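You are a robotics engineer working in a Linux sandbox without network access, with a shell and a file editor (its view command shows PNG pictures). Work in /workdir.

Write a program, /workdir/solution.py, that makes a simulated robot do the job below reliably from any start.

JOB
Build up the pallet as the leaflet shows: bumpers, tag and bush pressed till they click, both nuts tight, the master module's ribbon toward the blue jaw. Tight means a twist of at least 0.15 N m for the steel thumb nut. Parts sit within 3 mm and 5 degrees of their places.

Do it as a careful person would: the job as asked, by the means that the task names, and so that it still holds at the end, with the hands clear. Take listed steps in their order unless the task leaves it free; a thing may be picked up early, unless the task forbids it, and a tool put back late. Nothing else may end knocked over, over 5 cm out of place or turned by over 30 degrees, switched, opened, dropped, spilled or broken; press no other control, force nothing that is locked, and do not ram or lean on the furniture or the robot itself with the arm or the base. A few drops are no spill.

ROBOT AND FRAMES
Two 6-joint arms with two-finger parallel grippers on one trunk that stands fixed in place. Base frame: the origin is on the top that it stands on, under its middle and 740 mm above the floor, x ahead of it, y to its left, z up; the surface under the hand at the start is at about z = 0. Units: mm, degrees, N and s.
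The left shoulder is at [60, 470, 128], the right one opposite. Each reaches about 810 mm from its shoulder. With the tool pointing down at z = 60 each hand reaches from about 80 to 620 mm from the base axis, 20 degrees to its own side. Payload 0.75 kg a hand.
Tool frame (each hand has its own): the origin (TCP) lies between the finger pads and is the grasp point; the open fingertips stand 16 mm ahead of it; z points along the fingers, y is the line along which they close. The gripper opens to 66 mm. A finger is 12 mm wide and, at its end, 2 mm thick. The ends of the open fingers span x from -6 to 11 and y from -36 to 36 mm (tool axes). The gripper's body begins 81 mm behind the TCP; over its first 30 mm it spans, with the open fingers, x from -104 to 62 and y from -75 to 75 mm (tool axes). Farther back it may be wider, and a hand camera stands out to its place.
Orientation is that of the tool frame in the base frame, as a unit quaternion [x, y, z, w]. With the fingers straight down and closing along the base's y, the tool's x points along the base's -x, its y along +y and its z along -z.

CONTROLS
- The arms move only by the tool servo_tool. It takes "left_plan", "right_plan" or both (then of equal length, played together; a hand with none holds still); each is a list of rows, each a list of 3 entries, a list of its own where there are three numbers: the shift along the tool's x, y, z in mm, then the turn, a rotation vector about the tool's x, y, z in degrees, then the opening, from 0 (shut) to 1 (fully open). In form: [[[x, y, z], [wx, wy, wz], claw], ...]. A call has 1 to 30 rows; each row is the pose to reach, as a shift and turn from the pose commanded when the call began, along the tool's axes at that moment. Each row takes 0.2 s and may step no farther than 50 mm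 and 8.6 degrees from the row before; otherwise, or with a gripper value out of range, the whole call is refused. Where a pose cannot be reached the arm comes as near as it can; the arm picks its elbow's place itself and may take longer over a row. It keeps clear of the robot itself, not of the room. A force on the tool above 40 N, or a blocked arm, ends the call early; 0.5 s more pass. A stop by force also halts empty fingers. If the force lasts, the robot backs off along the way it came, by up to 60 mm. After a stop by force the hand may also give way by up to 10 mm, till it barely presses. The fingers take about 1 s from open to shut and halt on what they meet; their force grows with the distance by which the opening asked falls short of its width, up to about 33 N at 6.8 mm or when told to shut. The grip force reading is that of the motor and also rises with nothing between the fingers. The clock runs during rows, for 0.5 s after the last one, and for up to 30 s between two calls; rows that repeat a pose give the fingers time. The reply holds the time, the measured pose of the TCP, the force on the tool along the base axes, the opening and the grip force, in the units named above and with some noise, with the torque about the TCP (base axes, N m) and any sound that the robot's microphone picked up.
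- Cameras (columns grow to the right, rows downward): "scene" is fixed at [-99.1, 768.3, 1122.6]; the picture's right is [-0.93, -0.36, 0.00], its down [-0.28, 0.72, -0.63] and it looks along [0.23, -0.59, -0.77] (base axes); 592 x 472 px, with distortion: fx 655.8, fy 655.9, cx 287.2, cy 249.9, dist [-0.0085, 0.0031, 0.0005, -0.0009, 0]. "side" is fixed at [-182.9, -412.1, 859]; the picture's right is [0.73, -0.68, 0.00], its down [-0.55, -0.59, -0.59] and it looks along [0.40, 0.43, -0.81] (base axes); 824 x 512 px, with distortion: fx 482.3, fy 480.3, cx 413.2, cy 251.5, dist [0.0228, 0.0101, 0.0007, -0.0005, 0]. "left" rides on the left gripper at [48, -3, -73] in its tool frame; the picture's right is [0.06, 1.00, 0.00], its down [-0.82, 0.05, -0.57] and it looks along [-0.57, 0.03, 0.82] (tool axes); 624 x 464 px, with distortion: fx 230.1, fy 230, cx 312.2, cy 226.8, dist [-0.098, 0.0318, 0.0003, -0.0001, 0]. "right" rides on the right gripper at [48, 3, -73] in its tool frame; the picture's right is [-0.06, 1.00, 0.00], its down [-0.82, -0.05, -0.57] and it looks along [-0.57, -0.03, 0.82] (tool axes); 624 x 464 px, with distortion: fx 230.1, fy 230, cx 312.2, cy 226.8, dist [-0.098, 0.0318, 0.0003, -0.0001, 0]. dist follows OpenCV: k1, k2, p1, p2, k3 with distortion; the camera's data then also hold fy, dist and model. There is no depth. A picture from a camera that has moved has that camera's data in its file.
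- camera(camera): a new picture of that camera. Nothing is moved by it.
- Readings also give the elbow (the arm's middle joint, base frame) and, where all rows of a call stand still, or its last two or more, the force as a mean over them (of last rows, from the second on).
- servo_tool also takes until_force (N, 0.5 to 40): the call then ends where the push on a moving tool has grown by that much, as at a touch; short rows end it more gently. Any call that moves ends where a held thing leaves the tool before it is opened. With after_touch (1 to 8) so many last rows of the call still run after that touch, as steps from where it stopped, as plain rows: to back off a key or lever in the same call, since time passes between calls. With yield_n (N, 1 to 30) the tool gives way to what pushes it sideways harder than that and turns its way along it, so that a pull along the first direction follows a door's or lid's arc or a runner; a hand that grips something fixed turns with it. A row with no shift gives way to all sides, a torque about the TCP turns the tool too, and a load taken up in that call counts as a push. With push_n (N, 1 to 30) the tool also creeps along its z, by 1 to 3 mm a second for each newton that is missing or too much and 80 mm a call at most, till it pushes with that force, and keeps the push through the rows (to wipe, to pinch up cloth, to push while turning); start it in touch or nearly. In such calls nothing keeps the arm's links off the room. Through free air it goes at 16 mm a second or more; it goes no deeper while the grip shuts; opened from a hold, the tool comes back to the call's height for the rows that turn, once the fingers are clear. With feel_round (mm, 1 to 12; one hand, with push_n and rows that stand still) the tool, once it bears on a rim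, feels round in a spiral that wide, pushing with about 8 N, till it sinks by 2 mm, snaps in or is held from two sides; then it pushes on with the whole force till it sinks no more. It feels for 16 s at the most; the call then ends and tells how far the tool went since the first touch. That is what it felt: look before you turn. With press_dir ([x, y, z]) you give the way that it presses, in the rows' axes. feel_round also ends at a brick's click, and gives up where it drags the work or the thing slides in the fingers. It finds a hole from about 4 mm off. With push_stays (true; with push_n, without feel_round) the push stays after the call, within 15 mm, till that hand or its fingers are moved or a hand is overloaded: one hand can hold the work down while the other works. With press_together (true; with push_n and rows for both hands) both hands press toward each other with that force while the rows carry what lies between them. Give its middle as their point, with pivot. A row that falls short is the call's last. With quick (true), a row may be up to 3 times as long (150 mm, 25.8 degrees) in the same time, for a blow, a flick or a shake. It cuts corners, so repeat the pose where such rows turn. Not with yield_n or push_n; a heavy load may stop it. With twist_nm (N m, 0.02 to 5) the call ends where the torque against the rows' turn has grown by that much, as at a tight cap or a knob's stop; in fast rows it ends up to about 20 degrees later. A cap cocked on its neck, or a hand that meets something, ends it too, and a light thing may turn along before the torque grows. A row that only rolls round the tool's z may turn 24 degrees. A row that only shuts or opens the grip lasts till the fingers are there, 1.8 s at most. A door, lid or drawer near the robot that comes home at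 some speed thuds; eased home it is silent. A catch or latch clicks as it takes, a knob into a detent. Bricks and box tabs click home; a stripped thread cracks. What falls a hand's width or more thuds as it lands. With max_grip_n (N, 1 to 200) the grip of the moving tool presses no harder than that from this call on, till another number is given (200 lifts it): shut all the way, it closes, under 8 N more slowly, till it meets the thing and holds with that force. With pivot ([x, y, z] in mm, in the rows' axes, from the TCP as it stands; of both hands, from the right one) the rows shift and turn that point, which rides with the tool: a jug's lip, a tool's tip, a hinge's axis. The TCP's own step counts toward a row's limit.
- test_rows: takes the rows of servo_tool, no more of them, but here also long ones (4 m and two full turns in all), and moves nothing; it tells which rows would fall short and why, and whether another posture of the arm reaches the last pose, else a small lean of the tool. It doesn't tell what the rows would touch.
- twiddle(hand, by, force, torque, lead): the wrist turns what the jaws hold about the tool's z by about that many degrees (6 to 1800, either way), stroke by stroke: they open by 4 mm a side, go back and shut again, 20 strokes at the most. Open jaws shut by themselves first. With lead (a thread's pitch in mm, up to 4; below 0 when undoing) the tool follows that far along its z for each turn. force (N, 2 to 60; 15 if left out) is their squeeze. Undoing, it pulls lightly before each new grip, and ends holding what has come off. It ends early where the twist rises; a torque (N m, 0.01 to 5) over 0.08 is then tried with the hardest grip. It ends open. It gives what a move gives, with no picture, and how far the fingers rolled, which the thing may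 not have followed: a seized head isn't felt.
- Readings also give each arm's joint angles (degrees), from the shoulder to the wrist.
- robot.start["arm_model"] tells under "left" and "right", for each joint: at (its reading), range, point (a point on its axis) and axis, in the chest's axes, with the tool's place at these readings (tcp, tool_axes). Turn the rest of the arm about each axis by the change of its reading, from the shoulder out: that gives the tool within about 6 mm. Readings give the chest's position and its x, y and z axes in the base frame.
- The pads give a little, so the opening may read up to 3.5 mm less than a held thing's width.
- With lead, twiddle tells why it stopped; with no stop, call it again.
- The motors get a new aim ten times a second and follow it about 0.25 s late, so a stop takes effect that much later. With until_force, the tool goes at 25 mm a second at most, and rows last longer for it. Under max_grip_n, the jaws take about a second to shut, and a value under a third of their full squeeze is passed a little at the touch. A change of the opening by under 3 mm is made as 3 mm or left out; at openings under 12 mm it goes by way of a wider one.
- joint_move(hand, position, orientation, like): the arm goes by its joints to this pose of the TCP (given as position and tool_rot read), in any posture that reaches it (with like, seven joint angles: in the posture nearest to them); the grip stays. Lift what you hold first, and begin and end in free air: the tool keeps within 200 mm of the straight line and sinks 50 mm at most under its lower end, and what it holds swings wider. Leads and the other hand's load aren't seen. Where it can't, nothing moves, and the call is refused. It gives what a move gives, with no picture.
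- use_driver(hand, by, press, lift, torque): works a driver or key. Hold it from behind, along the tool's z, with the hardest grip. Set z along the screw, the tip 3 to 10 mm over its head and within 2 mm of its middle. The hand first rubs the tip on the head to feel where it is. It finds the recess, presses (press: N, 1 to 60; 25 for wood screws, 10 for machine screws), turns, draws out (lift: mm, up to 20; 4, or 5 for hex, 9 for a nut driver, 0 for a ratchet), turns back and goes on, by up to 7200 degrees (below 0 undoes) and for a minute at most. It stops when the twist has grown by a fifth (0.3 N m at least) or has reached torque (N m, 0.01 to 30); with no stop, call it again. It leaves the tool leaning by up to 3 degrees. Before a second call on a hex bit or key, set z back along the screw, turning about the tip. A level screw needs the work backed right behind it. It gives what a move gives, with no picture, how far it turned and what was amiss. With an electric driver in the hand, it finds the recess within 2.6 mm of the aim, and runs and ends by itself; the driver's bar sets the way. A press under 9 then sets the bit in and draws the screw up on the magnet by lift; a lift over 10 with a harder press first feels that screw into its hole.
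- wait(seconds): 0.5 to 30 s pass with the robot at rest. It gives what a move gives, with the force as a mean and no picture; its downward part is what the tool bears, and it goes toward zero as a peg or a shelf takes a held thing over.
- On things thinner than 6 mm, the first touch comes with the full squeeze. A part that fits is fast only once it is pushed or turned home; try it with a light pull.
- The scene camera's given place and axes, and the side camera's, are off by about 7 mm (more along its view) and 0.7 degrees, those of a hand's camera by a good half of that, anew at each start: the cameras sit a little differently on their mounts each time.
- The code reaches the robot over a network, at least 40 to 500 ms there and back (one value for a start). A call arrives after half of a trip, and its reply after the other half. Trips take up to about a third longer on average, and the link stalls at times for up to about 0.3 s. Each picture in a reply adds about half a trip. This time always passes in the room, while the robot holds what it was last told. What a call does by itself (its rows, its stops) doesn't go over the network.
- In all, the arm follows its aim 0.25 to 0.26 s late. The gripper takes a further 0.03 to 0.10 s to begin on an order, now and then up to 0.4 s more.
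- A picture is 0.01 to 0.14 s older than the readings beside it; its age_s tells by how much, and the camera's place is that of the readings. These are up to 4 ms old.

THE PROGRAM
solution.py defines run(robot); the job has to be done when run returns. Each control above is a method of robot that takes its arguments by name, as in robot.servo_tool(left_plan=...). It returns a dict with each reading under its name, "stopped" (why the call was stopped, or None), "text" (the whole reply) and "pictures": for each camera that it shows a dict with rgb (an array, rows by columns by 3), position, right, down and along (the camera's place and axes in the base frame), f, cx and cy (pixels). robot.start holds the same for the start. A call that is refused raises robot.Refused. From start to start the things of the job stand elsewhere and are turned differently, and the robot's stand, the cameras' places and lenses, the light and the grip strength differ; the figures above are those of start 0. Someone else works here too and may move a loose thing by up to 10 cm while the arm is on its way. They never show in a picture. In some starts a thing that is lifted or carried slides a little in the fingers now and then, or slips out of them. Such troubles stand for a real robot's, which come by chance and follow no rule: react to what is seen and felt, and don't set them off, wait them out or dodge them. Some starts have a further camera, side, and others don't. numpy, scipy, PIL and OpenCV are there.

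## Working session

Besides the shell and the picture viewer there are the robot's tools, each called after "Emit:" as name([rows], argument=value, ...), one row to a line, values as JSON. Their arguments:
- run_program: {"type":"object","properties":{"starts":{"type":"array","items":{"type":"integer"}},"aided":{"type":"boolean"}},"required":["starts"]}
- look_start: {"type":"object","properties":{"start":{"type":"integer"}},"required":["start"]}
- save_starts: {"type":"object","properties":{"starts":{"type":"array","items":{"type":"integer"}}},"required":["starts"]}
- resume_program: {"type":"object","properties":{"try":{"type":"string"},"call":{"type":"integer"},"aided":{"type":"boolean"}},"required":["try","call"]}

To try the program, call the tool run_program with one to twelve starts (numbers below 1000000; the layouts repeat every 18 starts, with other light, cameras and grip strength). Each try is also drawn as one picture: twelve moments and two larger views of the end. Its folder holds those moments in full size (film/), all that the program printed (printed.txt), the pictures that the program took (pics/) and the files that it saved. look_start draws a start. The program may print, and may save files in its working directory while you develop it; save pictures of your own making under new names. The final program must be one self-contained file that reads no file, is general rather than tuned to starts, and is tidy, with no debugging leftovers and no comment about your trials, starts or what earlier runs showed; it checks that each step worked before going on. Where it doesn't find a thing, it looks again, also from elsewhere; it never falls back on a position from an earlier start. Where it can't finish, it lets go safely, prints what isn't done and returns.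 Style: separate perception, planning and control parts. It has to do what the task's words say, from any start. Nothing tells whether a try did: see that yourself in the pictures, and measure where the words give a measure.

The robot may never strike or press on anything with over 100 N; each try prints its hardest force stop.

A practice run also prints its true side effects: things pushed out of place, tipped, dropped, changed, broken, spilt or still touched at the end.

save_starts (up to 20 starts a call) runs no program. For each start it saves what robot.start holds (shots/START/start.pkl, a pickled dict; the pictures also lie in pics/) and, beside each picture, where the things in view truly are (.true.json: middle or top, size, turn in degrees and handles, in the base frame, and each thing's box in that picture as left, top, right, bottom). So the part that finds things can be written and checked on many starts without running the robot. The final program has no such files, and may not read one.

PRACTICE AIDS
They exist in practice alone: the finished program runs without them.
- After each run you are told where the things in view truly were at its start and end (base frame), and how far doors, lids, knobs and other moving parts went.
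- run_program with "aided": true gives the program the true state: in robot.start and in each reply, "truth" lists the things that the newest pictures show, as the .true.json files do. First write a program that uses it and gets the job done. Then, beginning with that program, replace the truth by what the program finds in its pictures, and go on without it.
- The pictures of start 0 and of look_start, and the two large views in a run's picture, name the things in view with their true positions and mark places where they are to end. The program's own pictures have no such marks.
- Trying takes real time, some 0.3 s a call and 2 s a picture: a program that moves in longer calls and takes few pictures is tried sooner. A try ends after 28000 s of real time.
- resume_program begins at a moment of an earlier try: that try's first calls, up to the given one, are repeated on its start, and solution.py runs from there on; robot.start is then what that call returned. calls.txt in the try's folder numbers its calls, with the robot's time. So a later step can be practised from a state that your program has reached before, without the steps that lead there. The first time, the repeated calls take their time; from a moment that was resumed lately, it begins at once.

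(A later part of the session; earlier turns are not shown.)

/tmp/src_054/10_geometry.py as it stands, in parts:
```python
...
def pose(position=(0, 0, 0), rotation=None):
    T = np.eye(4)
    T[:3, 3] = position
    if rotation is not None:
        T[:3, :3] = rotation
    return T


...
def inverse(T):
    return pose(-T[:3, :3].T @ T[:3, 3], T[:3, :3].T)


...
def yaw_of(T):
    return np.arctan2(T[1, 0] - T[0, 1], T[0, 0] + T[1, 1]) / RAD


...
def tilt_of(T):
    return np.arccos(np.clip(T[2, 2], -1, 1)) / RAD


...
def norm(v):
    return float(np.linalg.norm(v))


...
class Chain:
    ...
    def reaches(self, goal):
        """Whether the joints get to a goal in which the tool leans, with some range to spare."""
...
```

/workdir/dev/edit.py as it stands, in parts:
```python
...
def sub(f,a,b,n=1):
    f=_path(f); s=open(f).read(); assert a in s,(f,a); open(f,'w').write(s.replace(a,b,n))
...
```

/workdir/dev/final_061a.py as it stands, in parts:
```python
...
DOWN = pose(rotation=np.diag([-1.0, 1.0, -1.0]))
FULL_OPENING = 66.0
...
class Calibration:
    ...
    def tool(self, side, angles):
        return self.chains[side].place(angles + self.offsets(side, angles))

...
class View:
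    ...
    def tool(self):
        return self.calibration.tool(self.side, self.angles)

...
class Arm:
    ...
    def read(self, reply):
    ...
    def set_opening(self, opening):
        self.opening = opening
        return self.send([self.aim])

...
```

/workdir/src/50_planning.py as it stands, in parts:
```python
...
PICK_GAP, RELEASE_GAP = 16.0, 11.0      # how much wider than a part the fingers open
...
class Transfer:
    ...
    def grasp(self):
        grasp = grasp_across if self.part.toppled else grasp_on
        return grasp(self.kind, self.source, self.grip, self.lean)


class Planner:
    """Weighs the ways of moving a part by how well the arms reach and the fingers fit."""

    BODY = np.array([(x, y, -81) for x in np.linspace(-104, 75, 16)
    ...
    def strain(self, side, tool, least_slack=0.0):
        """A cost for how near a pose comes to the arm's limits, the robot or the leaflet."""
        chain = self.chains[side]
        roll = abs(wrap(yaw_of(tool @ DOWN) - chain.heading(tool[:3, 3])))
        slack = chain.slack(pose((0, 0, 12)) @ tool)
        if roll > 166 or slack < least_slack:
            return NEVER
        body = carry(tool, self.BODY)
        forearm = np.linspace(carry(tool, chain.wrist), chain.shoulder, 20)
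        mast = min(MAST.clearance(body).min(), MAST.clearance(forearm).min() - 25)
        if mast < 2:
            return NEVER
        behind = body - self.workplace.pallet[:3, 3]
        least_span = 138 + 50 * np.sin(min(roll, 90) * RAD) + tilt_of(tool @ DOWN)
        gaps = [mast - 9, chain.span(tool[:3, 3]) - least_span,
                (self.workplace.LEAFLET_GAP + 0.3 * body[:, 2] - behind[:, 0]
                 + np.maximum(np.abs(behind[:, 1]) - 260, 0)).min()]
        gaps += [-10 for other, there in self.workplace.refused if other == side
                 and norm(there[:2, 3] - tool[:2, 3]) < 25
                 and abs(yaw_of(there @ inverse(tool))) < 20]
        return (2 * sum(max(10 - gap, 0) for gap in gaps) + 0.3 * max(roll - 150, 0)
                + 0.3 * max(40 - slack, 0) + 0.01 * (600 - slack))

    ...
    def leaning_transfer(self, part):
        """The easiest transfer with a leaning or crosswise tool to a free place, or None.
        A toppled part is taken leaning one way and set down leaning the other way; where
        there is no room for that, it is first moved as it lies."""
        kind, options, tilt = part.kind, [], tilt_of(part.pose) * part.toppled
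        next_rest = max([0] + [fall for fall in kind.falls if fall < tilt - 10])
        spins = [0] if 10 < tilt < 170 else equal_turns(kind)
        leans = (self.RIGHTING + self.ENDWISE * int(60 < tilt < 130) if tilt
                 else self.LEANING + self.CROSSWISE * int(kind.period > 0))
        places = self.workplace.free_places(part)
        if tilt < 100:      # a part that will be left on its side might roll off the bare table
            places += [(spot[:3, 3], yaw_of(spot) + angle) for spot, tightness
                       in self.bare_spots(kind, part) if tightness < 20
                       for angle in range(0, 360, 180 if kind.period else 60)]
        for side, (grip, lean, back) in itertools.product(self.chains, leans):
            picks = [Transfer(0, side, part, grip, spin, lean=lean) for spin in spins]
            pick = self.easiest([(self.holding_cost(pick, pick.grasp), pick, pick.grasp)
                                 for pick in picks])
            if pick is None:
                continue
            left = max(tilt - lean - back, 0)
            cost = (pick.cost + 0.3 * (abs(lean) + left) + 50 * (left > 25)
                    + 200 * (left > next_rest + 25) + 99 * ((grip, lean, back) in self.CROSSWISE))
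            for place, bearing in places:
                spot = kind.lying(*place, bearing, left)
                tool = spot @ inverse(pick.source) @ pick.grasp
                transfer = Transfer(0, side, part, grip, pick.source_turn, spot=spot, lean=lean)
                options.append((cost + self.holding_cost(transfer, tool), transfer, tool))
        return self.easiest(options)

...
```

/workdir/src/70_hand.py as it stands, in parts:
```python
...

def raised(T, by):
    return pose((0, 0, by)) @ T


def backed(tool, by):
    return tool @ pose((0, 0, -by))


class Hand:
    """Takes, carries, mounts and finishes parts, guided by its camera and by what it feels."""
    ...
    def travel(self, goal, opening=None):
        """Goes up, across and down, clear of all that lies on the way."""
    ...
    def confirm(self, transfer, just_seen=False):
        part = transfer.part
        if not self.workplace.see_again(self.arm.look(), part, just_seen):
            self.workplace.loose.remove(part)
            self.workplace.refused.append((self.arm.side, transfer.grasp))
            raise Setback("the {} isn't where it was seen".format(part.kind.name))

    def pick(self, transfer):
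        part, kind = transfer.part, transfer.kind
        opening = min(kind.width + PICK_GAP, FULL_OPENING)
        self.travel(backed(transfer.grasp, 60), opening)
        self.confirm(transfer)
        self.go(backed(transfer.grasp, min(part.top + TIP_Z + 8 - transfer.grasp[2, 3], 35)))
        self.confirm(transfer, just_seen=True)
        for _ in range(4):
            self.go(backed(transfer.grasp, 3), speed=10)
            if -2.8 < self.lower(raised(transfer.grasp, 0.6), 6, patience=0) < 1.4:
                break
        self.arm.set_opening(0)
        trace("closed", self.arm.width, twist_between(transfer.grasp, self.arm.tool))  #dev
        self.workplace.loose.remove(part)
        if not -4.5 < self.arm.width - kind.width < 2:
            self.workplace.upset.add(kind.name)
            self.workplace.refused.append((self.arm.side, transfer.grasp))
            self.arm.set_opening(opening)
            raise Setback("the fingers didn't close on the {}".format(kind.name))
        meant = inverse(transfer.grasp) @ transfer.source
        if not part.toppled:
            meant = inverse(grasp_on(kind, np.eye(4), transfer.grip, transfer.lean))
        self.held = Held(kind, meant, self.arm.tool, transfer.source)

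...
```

View /tmp/a.png

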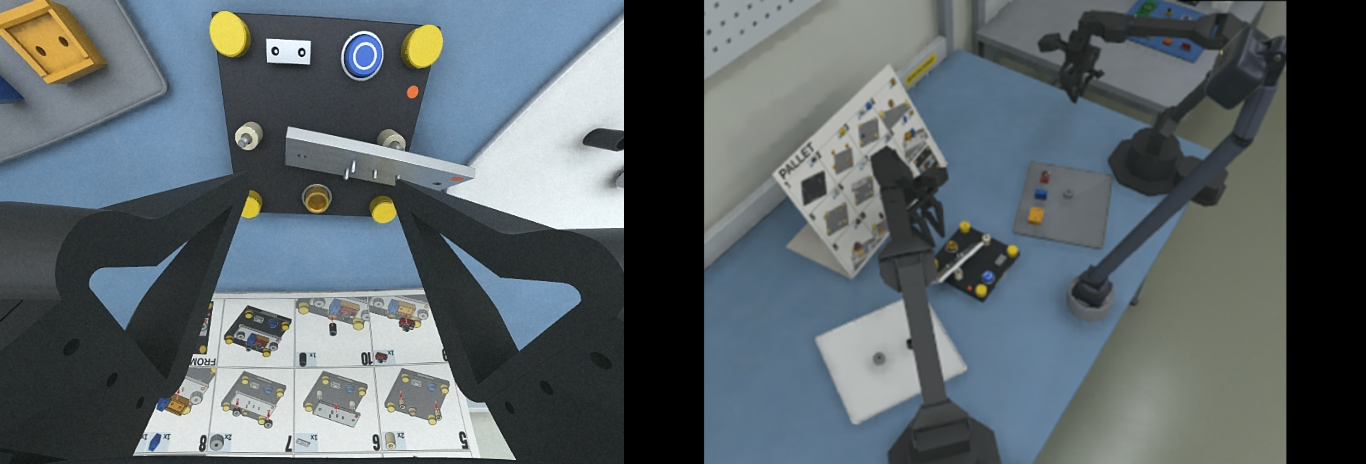

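```bash
cd /workdir; python3 - <<'E'
exec(open('dev/edit.py').read())
sub('50_planning','''        gaps += [-10 for other, there in self.workplace.refused if other == side
                 and norm(there[:2, 3] - tool[:2, 3]) < 25
                 and abs(yaw_of(there @ inverse(tool))) < 20]
''','''        gaps += [-10 for other, there in self.workplace.refused if other == side
                 and norm(there[:2, 3] - tool[:2, 3]) < 25
                 and abs(yaw_of(there @ inverse(tool))) < 20 and tilt_of(there @ inverse(tool)) < 8]
''')
sub('50_planning','''            left = max(tilt - lean - back, 0)
            cost = (pick.cost + 0.3 * (abs(lean) + left) + 50 * (left > 25)
                    + 200 * (left > next_rest + 25) + 99 * ((grip, lean, back) in self.CROSSWISE))
''','''            left, slant = max(tilt - lean - back, 0), max(abs(lean), tilt_of(pick.grasp @ DOWN))
            cost = (pick.cost + 0.3 * (slant + left) + 50 * (left > 25)
                    + 200 * (left > next_rest + 25) + 99 * ((grip, lean, back) in self.CROSSWISE)
                    + 60 * (not self.chains[side].reaches(pick.approach)))
''')
sub('50_planning','''        return grasp(self.kind, self.source, self.grip, self.lean)
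''','''        return grasp(self.kind, self.source, self.grip, self.lean)

    @property
    def approach(self):
        return backed(self.grasp, 60)
''')
sub('70_hand','''def raised(T, by):
    return pose((0, 0, by)) @ T


def backed(tool, by):
    return tool @ pose((0, 0, -by))


''','')
sub('70_hand','''            self.workplace.loose.remove(part)
            self.workplace.refused.append((self.arm.side, transfer.grasp))
''','''            self.workplace.loose.remove(part)
''')
sub('70_hand','''            self.workplace.refused.append((self.arm.side, transfer.grasp))
            self.arm.set_opening(opening)
''','''            self.arm.set_opening(opening)
''')
sub('70_hand','''    def pick(self, transfer):
        part, kind = transfer.part, transfer.kind
        opening = min(kind.width + PICK_GAP, FULL_OPENING)
        self.travel(backed(transfer.grasp, 60), opening)
''','''    def pick(self, transfer):
        """Takes a part; a grasp that fails is noted, so that another one is tried next."""
        try:
            self.close_on(transfer)
        except Setback:
            self.workplace.refused.append((self.arm.side, transfer.grasp))
            raise

    def close_on(self, transfer):
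        part, kind = transfer.part, transfer.kind
        opening = min(kind.width + PICK_GAP, FULL_OPENING)
        self.travel(transfer.approach, opening)
''')
E
grep -n "^def \|^class \|^[A-Z_]* =" src/10_geometry.py | head -40; sed -n '/^def flat_pose/,/^def inverse/p' src/10_geometry.py; sed -n '/^def hand_pose/,+8p' src/10_geometry.py
```

```text
23:RAD = np.pi / 180
26:def pose(position=(0, 0, 0), rotation=None):
34:def turn(vector):
38:def turn_vector(rotation):
42:def flat_pose(x, y, z=0.0, yaw=0.0):
46:def inverse(T):
50:def carry(T, points):
54:def nudged(T, twist):
59:def twist_between(A, B):
65:def cross_matrix(v):
69:def twist_map(T):
75:def yaw_of(T):
79:def bearing_of(T):
84:def tilt_of(T):
88:def wrap(angle, period=360.0):
92:def norm(v):
96:def ring(x, y, z, radius):
101:class Shape:
225:def clearance(points, things, within=320):
233:class Chain:
def flat_pose(x, y, z=0.0, yaw=0.0):
    return pose((x, y, z), turn((0, 0, yaw)))


def inverse(T):
```

```bash
cd /workdir; md5sum solution.py dev/final_062.py; wc -l src/*.py; grep -n "raised\|backed" src/*.py | head -50; cat /tmp/t.py; sed -n 1,80p src/10_geometry.py
```

```text
54a4163f66f1388b3847a56258a81d59  solution.py
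54a4163f66f1388b3847a56258a81d59  dev/final_062.py
   300 src/10_geometry.py
    50 src/20_models.py
   237 src/25_parts.py
   192 src/30_edges.py
   105 src/40_calibration.py
   305 src/45_views.py
   283 src/47_workplace.py
   307 src/50_planning.py
   187 src/60_arm.py
   330 src/70_hand.py
   290 src/80_builder.py
  2586 total
src/50_planning.py:85:        return backed(self.grasp, 60)
src/70_hand.py:57:        way = [raised(T, max(level - T[2, 3], 0)) for T in way]
src/70_hand.py:140:        self.go(backed(transfer.grasp, min(part.top + TIP_Z + 8 - transfer.grasp[2, 3], 35)))
src/70_hand.py:143:            self.go(backed(transfer.grasp, 3), speed=10)
src/70_hand.py:144:            if -2.8 < self.lower(raised(transfer.grasp, 0.6), 6, patience=0) < 1.4:
src/70_hand.py:162:        self.go(raised(self.arm.tool, kind.height + 18), speed=12)
src/70_hand.py:166:        return raised(goal, height) @ inverse(self.held.pose)
src/70_hand.py:173:        self.lower(raised(spot, 3), 10, patience=1)
src/70_hand.py:174:        self.lower(raised(spot, -15), 5, patience=0)
src/70_hand.py:209:            return self.lower(raised(seat(offset), entry - 4), 7, patience=2, gate=4)
src/70_hand.py:213:            self.go(raised(self.arm.tool, entry + 8 - self.miss(seat())[0][2]), speed=8)
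src/70_hand.py:230:                if self.start_thread(raised(seat(), entry - 4)):
src/70_hand.py:240:        before, short = np.inf, self.lower(raised(seat, -6), 18 if clicks else 6, 4.0, 1) - 6
src/70_hand.py:242:            before, short = short, self.lower(raised(seat, -6), 18 if clicks else 11, 2.0, 4) - 6
src/70_hand.py:261:        self.travel(raised(grasp_on(kind, seat, 0), kind.height + 18), FULL_OPENING)
src/70_hand.py:282:        above = raised(self.arm.tool, 28)
src/70_hand.py:318:        self.go(raised(arm.tool, 30), speed=12)
exec(open('/workdir/dev/load.py').read())
VERBOSE=True
b,steps=at_stage('050_start161' if os.path.exists('runs/050_start161') else '051_start161',PLATE); w=b.workplace; P=b.planner
print(w.pallet[:3,3],yaw_of(w.pallet))
d=json.load(open('runs/062_start410021/pics/436_left.json')); rgb=cv2.imread('runs/062_start410021/pics/436_left.png')[:,:,::-1].copy()
pic=Picture(dict(d,rgb=rgb)); ch=P.chains['left']
tool=pic.given@inverse(b.calibration.mounts['left']); ang=ch.solve(tool,b.hands['left'].arm.angles)
v=View(pic,b.calibration,'left',ang,66.0)
print(w.find_pallet_anew(v), w.pallet[:3,3])
w.see_plate(v); part=w.parts_of(PLATE)[0]
print(part.pose.round(2),tilt_of(part.pose),yaw_of(part.pose),carry(inverse(w.pallet),part.pose[:3,3]))
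t=P.next_transfer(steps); print(t.side,t.grip,t.lean,t.cost,t.spot[:2,3],t.grasp.round(2))
for side in P.chains:
  ch=P.chains[side]
  for grip in (0,180,90,270):
    for lean in (-34,-22,-11,0,11,22,34):
        t=Transfer(0,side,part,grip,0,lean=lean); tool=t.grasp
        a=ch.rest*(0,1,1,1,1,0); a=ch.solve(hand_pose(tool[:3,3],ch.heading(tool[:3,3])),a); a[5]=ch.roll_sign*-wrap(yaw_of(tool@DOWN)-ch.heading(tool[:3,3])); a=ch.solve(tool,a)
        c=P.holding_cost(t,tool)
        if c<NEVER: print(side,grip,lean,'tilt',round(tilt_of(tool@DOWN)),round(c),ch.reaches(tool),ch.reaches(backed(tool,60)),a.round())
pickle.dump(part.pose,open('/tmp/platepose.pkl','wb'))
"""Builds up the pallet as its leaflet shows.

Perception fits models of the pallet and the parts to the edges in the hand cameras' pictures.
The pallet also serves to calibrate the arms, whose readings are off by some millimetres.
Planning chooses a hand and a grip for each part, and a stop on the table where one hand can't
take it all the way. Control carries the part there, feels it into its seat, and presses it till
it clicks or screws it tight. A step counts as done only when the part has then been seen in its
place; a part that has been moved or has slipped is searched for and taken again.
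"""

import copy
import itertools

import cv2
import numpy as np
from scipy.spatial import ConvexHull
from scipy.spatial.transform import Rotation

# ======================================================================================
# Geometry. A pose is a 4 x 4 matrix, a twist is (shift in mm, turn in degrees).
# ======================================================================================

RAD = np.pi / 180


def pose(position=(0, 0, 0), rotation=None):
    T = np.eye(4)
    T[:3, 3] = position
    if rotation is not None:
        T[:3, :3] = rotation
    return T


def turn(vector):
    return cv2.Rodrigues(np.asarray(vector, float) * RAD)[0]


def turn_vector(rotation):
    return Rotation.from_matrix(rotation).as_rotvec(degrees=True)


def flat_pose(x, y, z=0.0, yaw=0.0):
    return pose((x, y, z), turn((0, 0, yaw)))


def inverse(T):
    return pose(-T[:3, :3].T @ T[:3, 3], T[:3, :3].T)


def carry(T, points):
    return np.asarray(points, float) @ T[:3, :3].T + T[:3, 3]


def nudged(T, twist):
    """The pose shifted along and turned about its own axes."""
    return T @ pose(twist[:3], turn(twist[3:]))


def twist_between(A, B):
    """The twist in A's axes that takes A to B."""
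    D = inverse(A) @ B
    return np.r_[D[:3, 3], turn_vector(D[:3, :3])]


def cross_matrix(v):
    return np.array([[0, -v[2], v[1]], [v[2], 0, -v[0]], [-v[1], v[0], 0]])


def twist_map(T):
    """Takes a twist in T's own axes to the same motion in the axes that T is given in."""
    R = T[:3, :3]
    return np.block([[R, cross_matrix(T[:3, 3]) @ R * RAD], [np.zeros((3, 3)), R]])


def yaw_of(T):
    return np.arctan2(T[1, 0] - T[0, 1], T[0, 0] + T[1, 1]) / RAD


def bearing_of(T):
    """The yaw of a pose that may be tilted by any angle about its y."""
```

```bash
cd /workdir; python3 - <<'EOF'
p='src/10_geometry.py'
s=open(p).read()
s=s.replace('''def inverse(T):
''','''def raised(T, by):
    return pose((0, 0, by)) @ T


def backed(tool, by):
    return tool @ pose((0, 0, -by))


def inverse(T):
''',1)
open(p,'w').write(s)
EOF
awk 'length>100 && !/#dev/' src/*.py; cat dev/final.sh; cat dev/load.py; cat src/50_planning.py
```

```text
#!/bin/bash
cd /workdir; cat src/[0-8]*.py | grep -v '#dev$' > solution.py; python3 -c "import ast;ast.parse(open('solution.py').read())"
import glob,pickle,sys,os,json,time
for f in sorted(glob.glob('/workdir/src/[0-8]*.py')): exec(compile(open(f).read(),f,'exec'))
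exec(open('/workdir/dev/show.py').read())
exec(open('/workdir/dev/harness.py').read().split('import builtins')[0])
import copy
def trace(*a):
    if VERBOSE: print(' '.join(fmt(v) for v in a))
VERBOSE=False
np.set_printoptions(precision=2,suppress=True,linewidth=200)
def draw(pic,outs,f=2,crop=None):
    im=zoom(pic.rgb,f).copy()
    for o in outs:
        if o is None or not o.count: continue
        off,w=o.matches(np.zeros(o.count),0.8)
        for p,ww in zip(o.pixels,w):
            cv2.circle(im,tuple(np.round(((p+.5)*f-.5)*8).astype(int)),7,(0,255,0) if ww>.4 else (255,0,0),-1,cv2.LINE_AA,3)
    if crop is not None: im=im[int(crop[1]*f):int(crop[3]*f),int(crop[0]*f):int(crop[2]*f)]
    return im
class Run:
    def __init__(s,d):
        s.d=d; p='/workdir/runs/'+d
        s.log=pickle.load(open(p+'/log.pkl','rb')); s.states=pickle.load(open(p+'/states.pkl','rb'))
        cams=[e for e in s.log if e['call']=='camera']
        fs=sorted([f for f in glob.glob(p+'/pics/*.png') if not os.path.basename(f).startswith('000_')],key=lambda f:int(os.path.basename(f).split('_')[0]))[-len(cams):]
        s.cam={e['n']:(e,f) for e,f in zip(cams,fs)}
        s.lines=[(int(l.split()[0]),l.rstrip()) for l in open(p+'/trace.txt') if l[0].isdigit()]
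    def rgb(s,n): return cv2.imread(s.cam[n][1])[:,:,::-1].copy()
    def builder(s,n):
        if not s.states:
            b=Run('026_start18').builder(0); b.workplace.loose=[]
            for i,e in enumerate(s.log):
                if e['call']=='camera' and i and s.log[i-1]['call']!='camera':
                    r=s.log[i-1]['reply']; sd=e['side']; d=e['reply']['pictures'][sd]
                    given=pose(d['position'],Rotation.from_matrix(np.array([d['right'],d['down'],d['along']],float).T).as_matrix())
                    b.calibration.mounts[sd]=inverse(pose(r[sd+'_position'],Rotation.from_quat(r[sd+'_tool_rot']).as_matrix()))@given
            return b
        ks=[k for k in s.states if k<n] or [min(s.states)]
        return load_state(zlib.decompress(s.states[max(ks)]),None)
    def view(s,n,b=None,after=False):
        """view, builder; calibration values as before (or after) that picture"""
        e=s.cam[n][0]; b=b or s.builder(n); b.calibration.values=e['cal'].copy()
        if after:
            nxt=[k for k in s.cam if k>n]
            if nxt: b.calibration.values=s.cam[min(nxt)][0]['cal'].copy()
        b.calibration.loosen(0)
        return View(Picture(dict(e['reply']['pictures'][e['side']],rgb=s.rgb(n))),b.calibration,e['side'],e['angles'],e['width']),b
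    def truth(s,n): return things(s.cam[n][0]['reply'])
class Refused(Exception): pass
def upgrade(w):
    if hasattr(w,'bare'):
        bare=cv2.medianBlur(w.bare.astype(np.uint8),3)
        w.room=cv2.distanceTransform(np.pad(bare[1:-1,1:-1],1),cv2.DIST_L2,5)*4
def at_stage(d,kind):
    R=Run(d)
    for k in sorted(R.states):
        b=R.builder(k+1); upgrade(b.workplace)
        stage=[s for s in b.stages if not b.done.issuperset(s)][0]; steps=[s for s in stage if s not in b.done]
        if steps[0].kind is kind: return b,steps


# ======================================================================================
# Planning: which hand takes which part where, and how it is turned
# ======================================================================================

PICK_GAP, RELEASE_GAP = 16.0, 11.0      # how much wider than a part the fingers open
TURNING_ROOM = 160.0                    # between the mast's axis and a hand that turns
NEVER = 1000.0                          # the cost of what can't be done


def grasp_on(kind, placed, grip, lean=0.0):
    """The tool's pose for taking a part, turned by `grip` against it. A nut is held near the
    axis that the wrist rolls about, other parts in the middle of the fingertips."""
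    if tilt_of(placed) <= ASKEW:
        half = (0, 0, kind.height / 2)
        placed = flat_pose(*carry(placed, half) - half, yaw_of(placed))
    tips = pose((kind.hold_x, 0, kind.hold + 0.05 * abs(lean)),
                turn((0, 0, grip)) @ turn((0, lean, 0)))
    return placed @ tips @ pose((1.5 if kind is NUT else TIP_X, 0, TIP_Z)) @ DOWN


def grasp_across(kind, placed, grip, lean):
    """The tool's pose for taking a toppled part by its waist, leaning the way that it lies."""
    rotation = turn((0, 0, bearing_of(placed))) @ turn((0, lean, 0)) @ turn((0, 0, grip))
    waist = carry(placed, (0, 0, kind.waist))
    tips = np.clip(waist[2] - kind.bottom(placed) - 5, 0.5, 5)
    return pose(waist, rotation) @ pose((TIP_X, 0, TIP_Z - tips)) @ DOWN


def equal_turns(kind):
    return np.arange(0, 360, kind.period or 15)


def finger_points(opening):
    """Points round the lower part of both fingers, in the tool's axes."""
    return np.array([(x, side * (opening / 2 + y), TIP_Z - up)
                     for up in (0, 7, 14, 22, 32, 45) for side in (1, -1)
                     for x in (-1.5 - 0.37 * up, TIP_X, 8.4 + 0.2 * up)
                     for y in (0.1 * up, 2 + 0.44 * up)])


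def off_mast(tool):
    """The nearest pose at which the hand can turn any way without meeting the mast."""
    place = tool[:2, 3]
    return pose((*place * max(TURNING_ROOM / norm(place) - 1, 0), 0)) @ tool


def likeliest_offset(stalls):
    """Where a seat most likely lies from where it is seen, given the offsets at which a part
    didn't go in."""
    places = np.array(list(itertools.product(np.arange(-8, 9) * 0.3, repeat=2)))
    chance = np.exp(-0.5 * (places ** 2).sum(1) / 1.0 ** 2)
    for stall in stalls:
        chance *= 1 - 0.6 * np.exp(-0.5 * ((places - stall) ** 2).sum(1) / 0.6 ** 2)
    return places[chance.argmax()]


class Transfer:
    """A hand takes a part, whose axes are first turned by `source_turn`, with the given grip
    and lean. It goes to a step's seat, turned by `seat_turn`, or else to a spot on the table."""

    def __init__(self, cost, side, part, grip, source_turn, step=None, seat_turn=0.0, spot=None,
                 lean=0.0):
        self.cost, self.side, self.part, self.grip, self.lean = cost, side, part, grip, lean
        self.source_turn, self.step, self.seat_turn, self.spot = source_turn, step, seat_turn, spot

    @property
    def kind(self):
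        if self.grip % 180 == 0:
            return self.part.kind
        return self.part.kind.endwise() if self.part.toppled else self.part.kind.crosswise()

    @property
    def source(self):
        return self.part.pose @ flat_pose(0, 0, 0, self.source_turn)

    @property
    def grasp(self):
        grasp = grasp_across if self.part.toppled else grasp_on
        return grasp(self.kind, self.source, self.grip, self.lean)

    @property
    def approach(self):
        return backed(self.grasp, 60)


class Planner:
    """Weighs the ways of moving a part by how well the arms reach and the fingers fit."""

    BODY = np.array([(x, y, -81) for x in np.linspace(-104, 75, 16)
                     for y in np.linspace(-75, 75, 13)]
                    + [(66, y, -60) for y in np.linspace(-24, 24, 5)])      # and the camera
    # The grip, the lean at the pick and the most lean back at the set-down:
    RIGHTING = ((0, 0, 43), (0, 32, 43), (180, 0, 32), (180, 43, 32))
    ENDWISE = ((90, 0, 0), (270, 0, 0))
    LEANING = tuple(itertools.product((0, 180), (-34, -22, -11, 0, 11, 22, 34), (43,)))
    CROSSWISE = tuple((grip + 90, lean, back) for grip, lean, back in LEANING)
    CRAMPED = 100.0     # the cost of a plain pick from which on other grasps are weighed

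    def __init__(self, workplace, chains):
        self.workplace, self.chains = workplace, chains

    def strain(self, side, tool, least_slack=0.0):
        """A cost for how near a pose comes to the arm's limits, the robot or the leaflet."""
        chain = self.chains[side]
        roll = abs(wrap(yaw_of(tool @ DOWN) - chain.heading(tool[:3, 3])))
        slack = chain.slack(pose((0, 0, 12)) @ tool)
        if roll > 166 or slack < least_slack:
            return NEVER
        body = carry(tool, self.BODY)
        forearm = np.linspace(carry(tool, chain.wrist), chain.shoulder, 20)
        mast = min(MAST.clearance(body).min(), MAST.clearance(forearm).min() - 25)
        if mast < 2:
            return NEVER
        behind = body - self.workplace.pallet[:3, 3]
        least_span = 138 + 50 * np.sin(min(roll, 90) * RAD) + tilt_of(tool @ DOWN)
        gaps = [mast - 9, chain.span(tool[:3, 3]) - least_span,
                (self.workplace.LEAFLET_GAP + 0.3 * body[:, 2] - behind[:, 0]
                 + np.maximum(np.abs(behind[:, 1]) - 260, 0)).min()]
        gaps += [-10 for other, there in self.workplace.refused if other == side
                 and norm(there[:2, 3] - tool[:2, 3]) < 25
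                 and abs(yaw_of(there @ inverse(tool))) < 20 and tilt_of(there @ inverse(tool)) < 8]
        return (2 * sum(max(10 - gap, 0) for gap in gaps) + 0.3 * max(roll - 150, 0)
                + 0.3 * max(40 - slack, 0) + 0.01 * (600 - slack))

    def crowding(self, tool, opening, things):
        """A cost for how near the open fingers come to other things."""
        gap = clearance(carry(tool, finger_points(opening)), things + [(MAST, pose())], 170)
        return 2 * max(6 - gap, 0) + 10 * max(1 - gap, 0)

    def grasp_costs(self, side, kind, placed, grip, gap, things, least_slack=0.0):
        """The cost of holding a part at a pose, for each turn that leaves it the same."""
        costs = []
        for angle in equal_turns(kind):
            tool = grasp_on(kind, placed @ flat_pose(0, 0, 0, angle), grip)
            cost = self.strain(side, tool, least_slack)
            if cost < NEVER:
                cost += self.crowding(tool, min(kind.width + gap, FULL_OPENING), things)
            costs.append(cost)
        return np.array(costs)

    def seat_costs(self, side, step, grip):
        """As above at a seat, where the camera should stand over the pallet's middle."""
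        kind, seat = step.kind, self.workplace.seat(step)
        costs = self.grasp_costs(side, kind, seat, grip, RELEASE_GAP,
                                 self.workplace.mounted_things(step, step.host), 10)
        entry = pose((0, 0, step.entry - seat[2, 3])) @ grasp_on(kind, seat, grip)
        costs += NEVER * (self.chains[side].slack(entry) < 10)
        x, y = step.seat[:2, 3]
        askew = np.abs(wrap(equal_turns(kind) + grip - np.arctan2(y, x) / RAD))
        return costs + askew * (0.08 if np.hypot(x, y) > 30 else 0.0)

    def pick_costs(self, side, part, grip):
        return self.grasp_costs(side, part.kind, part.pose, grip, PICK_GAP,
                                self.workplace.things(part))

    def ways(self, kind):
        return [(side, grip) for side in self.chains
                for grip in ((0, 180) if kind.period == 360 else (0,))]

    def next_transfer(self, steps):
        """The easiest transfer that does one of the steps, or else prepares it; or None."""
        sightings = self.workplace.parts_of(steps[0].kind)
        parts = sorted(sightings, key=lambda part: -part.support)[:len(steps)]
        standing = [part for part in parts if not part.askew]
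        transfer = self.plain_transfer(steps, standing) if standing else None
        if transfer is None:
            return next(filter(None, map(self.leaning_transfer, parts)), None)
        cramp = self.holding_cost(transfer, transfer.grasp, 0)
        other = self.leaning_transfer(transfer.part) if cramp > self.CRAMPED else None
        return other if other and other.cost < cramp else transfer

    def plain_transfer(self, steps, parts):
        """The easiest transfer of one of these parts with an upright tool, or None."""
        kind = steps[0].kind
        turns, direct = equal_turns(kind), []
        picks = {(part, way): self.pick_costs(way[0], part, way[1]) + 10 * (1 - part.support)
                 for part in parts for way in self.ways(kind)}
        seats = {(step, way): self.seat_costs(way[0], step, way[1])
                 for step in steps for way in self.ways(kind)}
        for (part, way), pick in picks.items():
            if self.workplace.over_pallet(part.position):
                pick = pick + NEVER         # it may sit askew there; the table squares it
            for step in steps:
                swing = (yaw_of(self.workplace.seat(step)) + turns[None]
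                         - yaw_of(part.pose) - turns[:, None])
                costs = pick[:, None] + seats[step, way][None] + 0.015 * np.abs(wrap(swing))
                first, second = np.unravel_index(costs.argmin(), costs.shape)
                direct.append(Transfer(costs.min(), way[0], part, way[1], turns[first], step,
                                       turns[second]))
        best = min(direct, key=lambda transfer: transfer.cost)
        if best.cost < 60:
            return best
        onward = {way: min(seats[step, way].min() for step in steps) for way in self.ways(kind)}
        relay = self.relay(kind, picks, onward)
        best = relay if relay and relay.cost + 25 < best.cost else best
        return best if best.cost < NEVER else None

    def stance(self, step):
        """The hand that best gets at a mounted part, and how it is turned against the seat."""
        costs = {side: self.seat_costs(side, step, 0) for side in self.chains}
        side = min(costs, key=lambda side: costs[side].min())
        return side, equal_turns(step.kind)[costs[side].argmin()]

    def relay(self, kind, picks, onward):
        """The easiest transfer to a bare spot from which a hand can go on to a seat."""
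        things, turns, best = self.workplace.things(), equal_turns(kind), None
        for spot, tightness in self.bare_spots(kind):
            there = {(side, grip): self.grasp_costs(side, kind, spot, grip, PICK_GAP, things)
                     for side, grip in onward}
            rest = tightness + min(there[way].min() + onward[way] for way in onward)
            for (part, way), pick in picks.items():
                cost = pick.min() + there[way].min() + rest
                if best is None or cost < best.cost:
                    best = Transfer(cost, way[0], part, way[1], turns[pick.argmin()],
                                    spot=spot @ flat_pose(0, 0, 0, turns[there[way].argmin()]))
        return best

    def holding_cost(self, transfer, tool, least_slack=10.0):
        """The cost of holding a transfer's part with a tool that may lean."""
        cost = self.strain(transfer.side, tool, least_slack)
        if cost < NEVER:
            body, things = carry(tool, self.BODY), self.workplace.things(transfer.part)
            room = min(clearance(body, things), body[:, 2].min() - TRAY_RIM)
            cost += NEVER * (room < 3) + 2 * max(12 - room, 0)
            cost += 3 * self.crowding(tool, transfer.kind.width + PICK_GAP, things)
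        return cost

    def leaning_transfer(self, part):
        """The easiest transfer with a leaning or crosswise tool to a free place, or None.
        A toppled part is taken leaning one way and set down leaning the other way; where
        there is no room for that, it is first moved as it lies."""
        kind, options, tilt = part.kind, [], tilt_of(part.pose) * part.toppled
        next_rest = max([0] + [fall for fall in kind.falls if fall < tilt - 10])
        spins = [0] if 10 < tilt < 170 else equal_turns(kind)
        leans = (self.RIGHTING + self.ENDWISE * int(60 < tilt < 130) if tilt
                 else self.LEANING + self.CROSSWISE * int(kind.period > 0))
        places = self.workplace.free_places(part)
        if tilt < 100:      # a part that will be left on its side might roll off the bare table
            places += [(spot[:3, 3], yaw_of(spot) + angle) for spot, tightness
                       in self.bare_spots(kind, part) if tightness < 20
                       for angle in range(0, 360, 180 if kind.period else 60)]
        for side, (grip, lean, back) in itertools.product(self.chains, leans):
            picks = [Transfer(0, side, part, grip, spin, lean=lean) for spin in spins]
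            pick = self.easiest([(self.holding_cost(pick, pick.grasp), pick, pick.grasp)
                                 for pick in picks])
            if pick is None:
                continue
            left, slant = max(tilt - lean - back, 0), max(abs(lean), tilt_of(pick.grasp @ DOWN))
            cost = (pick.cost + 0.3 * (slant + left) + 50 * (left > 25)
                    + 200 * (left > next_rest + 25) + 99 * ((grip, lean, back) in self.CROSSWISE)
                    + 60 * (not self.chains[side].reaches(pick.approach)))
            for place, bearing in places:
                spot = kind.lying(*place, bearing, left)
                tool = spot @ inverse(pick.source) @ pick.grasp
                transfer = Transfer(0, side, part, grip, pick.source_turn, spot=spot, lean=lean)
                options.append((cost + self.holding_cost(transfer, tool), transfer, tool))
        return self.easiest(options)

    def easiest(self, options):
        """Of (cost, transfer, tool pose) triples, the cheapest transfer that can be done."""
        for cost, transfer, tool in sorted(options, key=lambda option: option[0]):
            if cost < NEVER and self.chains[transfer.side].reaches(tool):
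                transfer.cost = cost
                return transfer
        return None

    def outlooks(self, place):
        """A hand, and poses from which its camera sees a place aslant from three sides."""
        height = self.workplace.top_along(place, place, 110) + 58

        def easiest(side, yaw):
            tools = [(back, flat_pose(*place[:2], height, yaw + flip) @ pose((-back, 0, 0)) @ DOWN)
                     for flip in (0, 180) for back in (20, 65, -15)]
            return min(((self.strain(side, tool) + 0.3 * abs(back - 20), tool)
                        for back, tool in tools), key=lambda view: view[0])

        side, views = min(((side, [easiest(side, first + yaw) for yaw in (-60, 0, 60)])
                           for side in self.chains for first in (0, 20, 40)),
                          key=lambda option: sum(cost for cost, _ in option[1]))
        return side, [tool for cost, tool in views if cost < 60]

    def bare_spots(self, kind, leaving=None):
        """Poses on the bare table within both hands' reach, each with a cost for tightness."""
        x, y = np.meshgrid(np.arange(110, 420, 8.0), np.arange(-120, 121, 8.0))
        places = np.c_[x.ravel(), y.ravel()]
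        slack = np.array([min(chain.slack(hand_pose((*place, 45), 0))
                              for chain in self.chains.values()) for place in places])
        places, slack = places[slack > 5], slack[slack > 5]
        wide = min(kind.width + PICK_GAP, FULL_OPENING) / 2 + 4
        outline = np.array([(i * kind.length / 2, j * kind.breadth / 2, 0)
                            for i in np.linspace(-1, 1, 9) for j in (-1, 0, 1)]
                           + [(i, j * wide, 0) for i in (-6, 6) for j in (-1, 1)])
        spots = []
        for yaw in range(0, kind.period or 1, 15):
            if kind.period:
                covered = places[:, None] + carry(flat_pose(0, 0, 0, yaw), outline)[:, :2]
                room = self.workplace.room_at(covered, leaving).min(1)
            else:
                room = self.workplace.room_at(places, leaving) - wide
            tightness = 2 * np.maximum(16 - room, 0) + NEVER * (room < 4)
            rank = (tightness + 0.3 * np.maximum(40 - slack, 0)
                    + np.maximum(165 - np.linalg.norm(places, axis=1), 0))
            spots += [(flat_pose(*places[k], 0, yaw), tightness[k])
                      for k in np.argsort(rank)[:3 if kind.period else 8] if rank[k] < NEVER]
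        return spots
```

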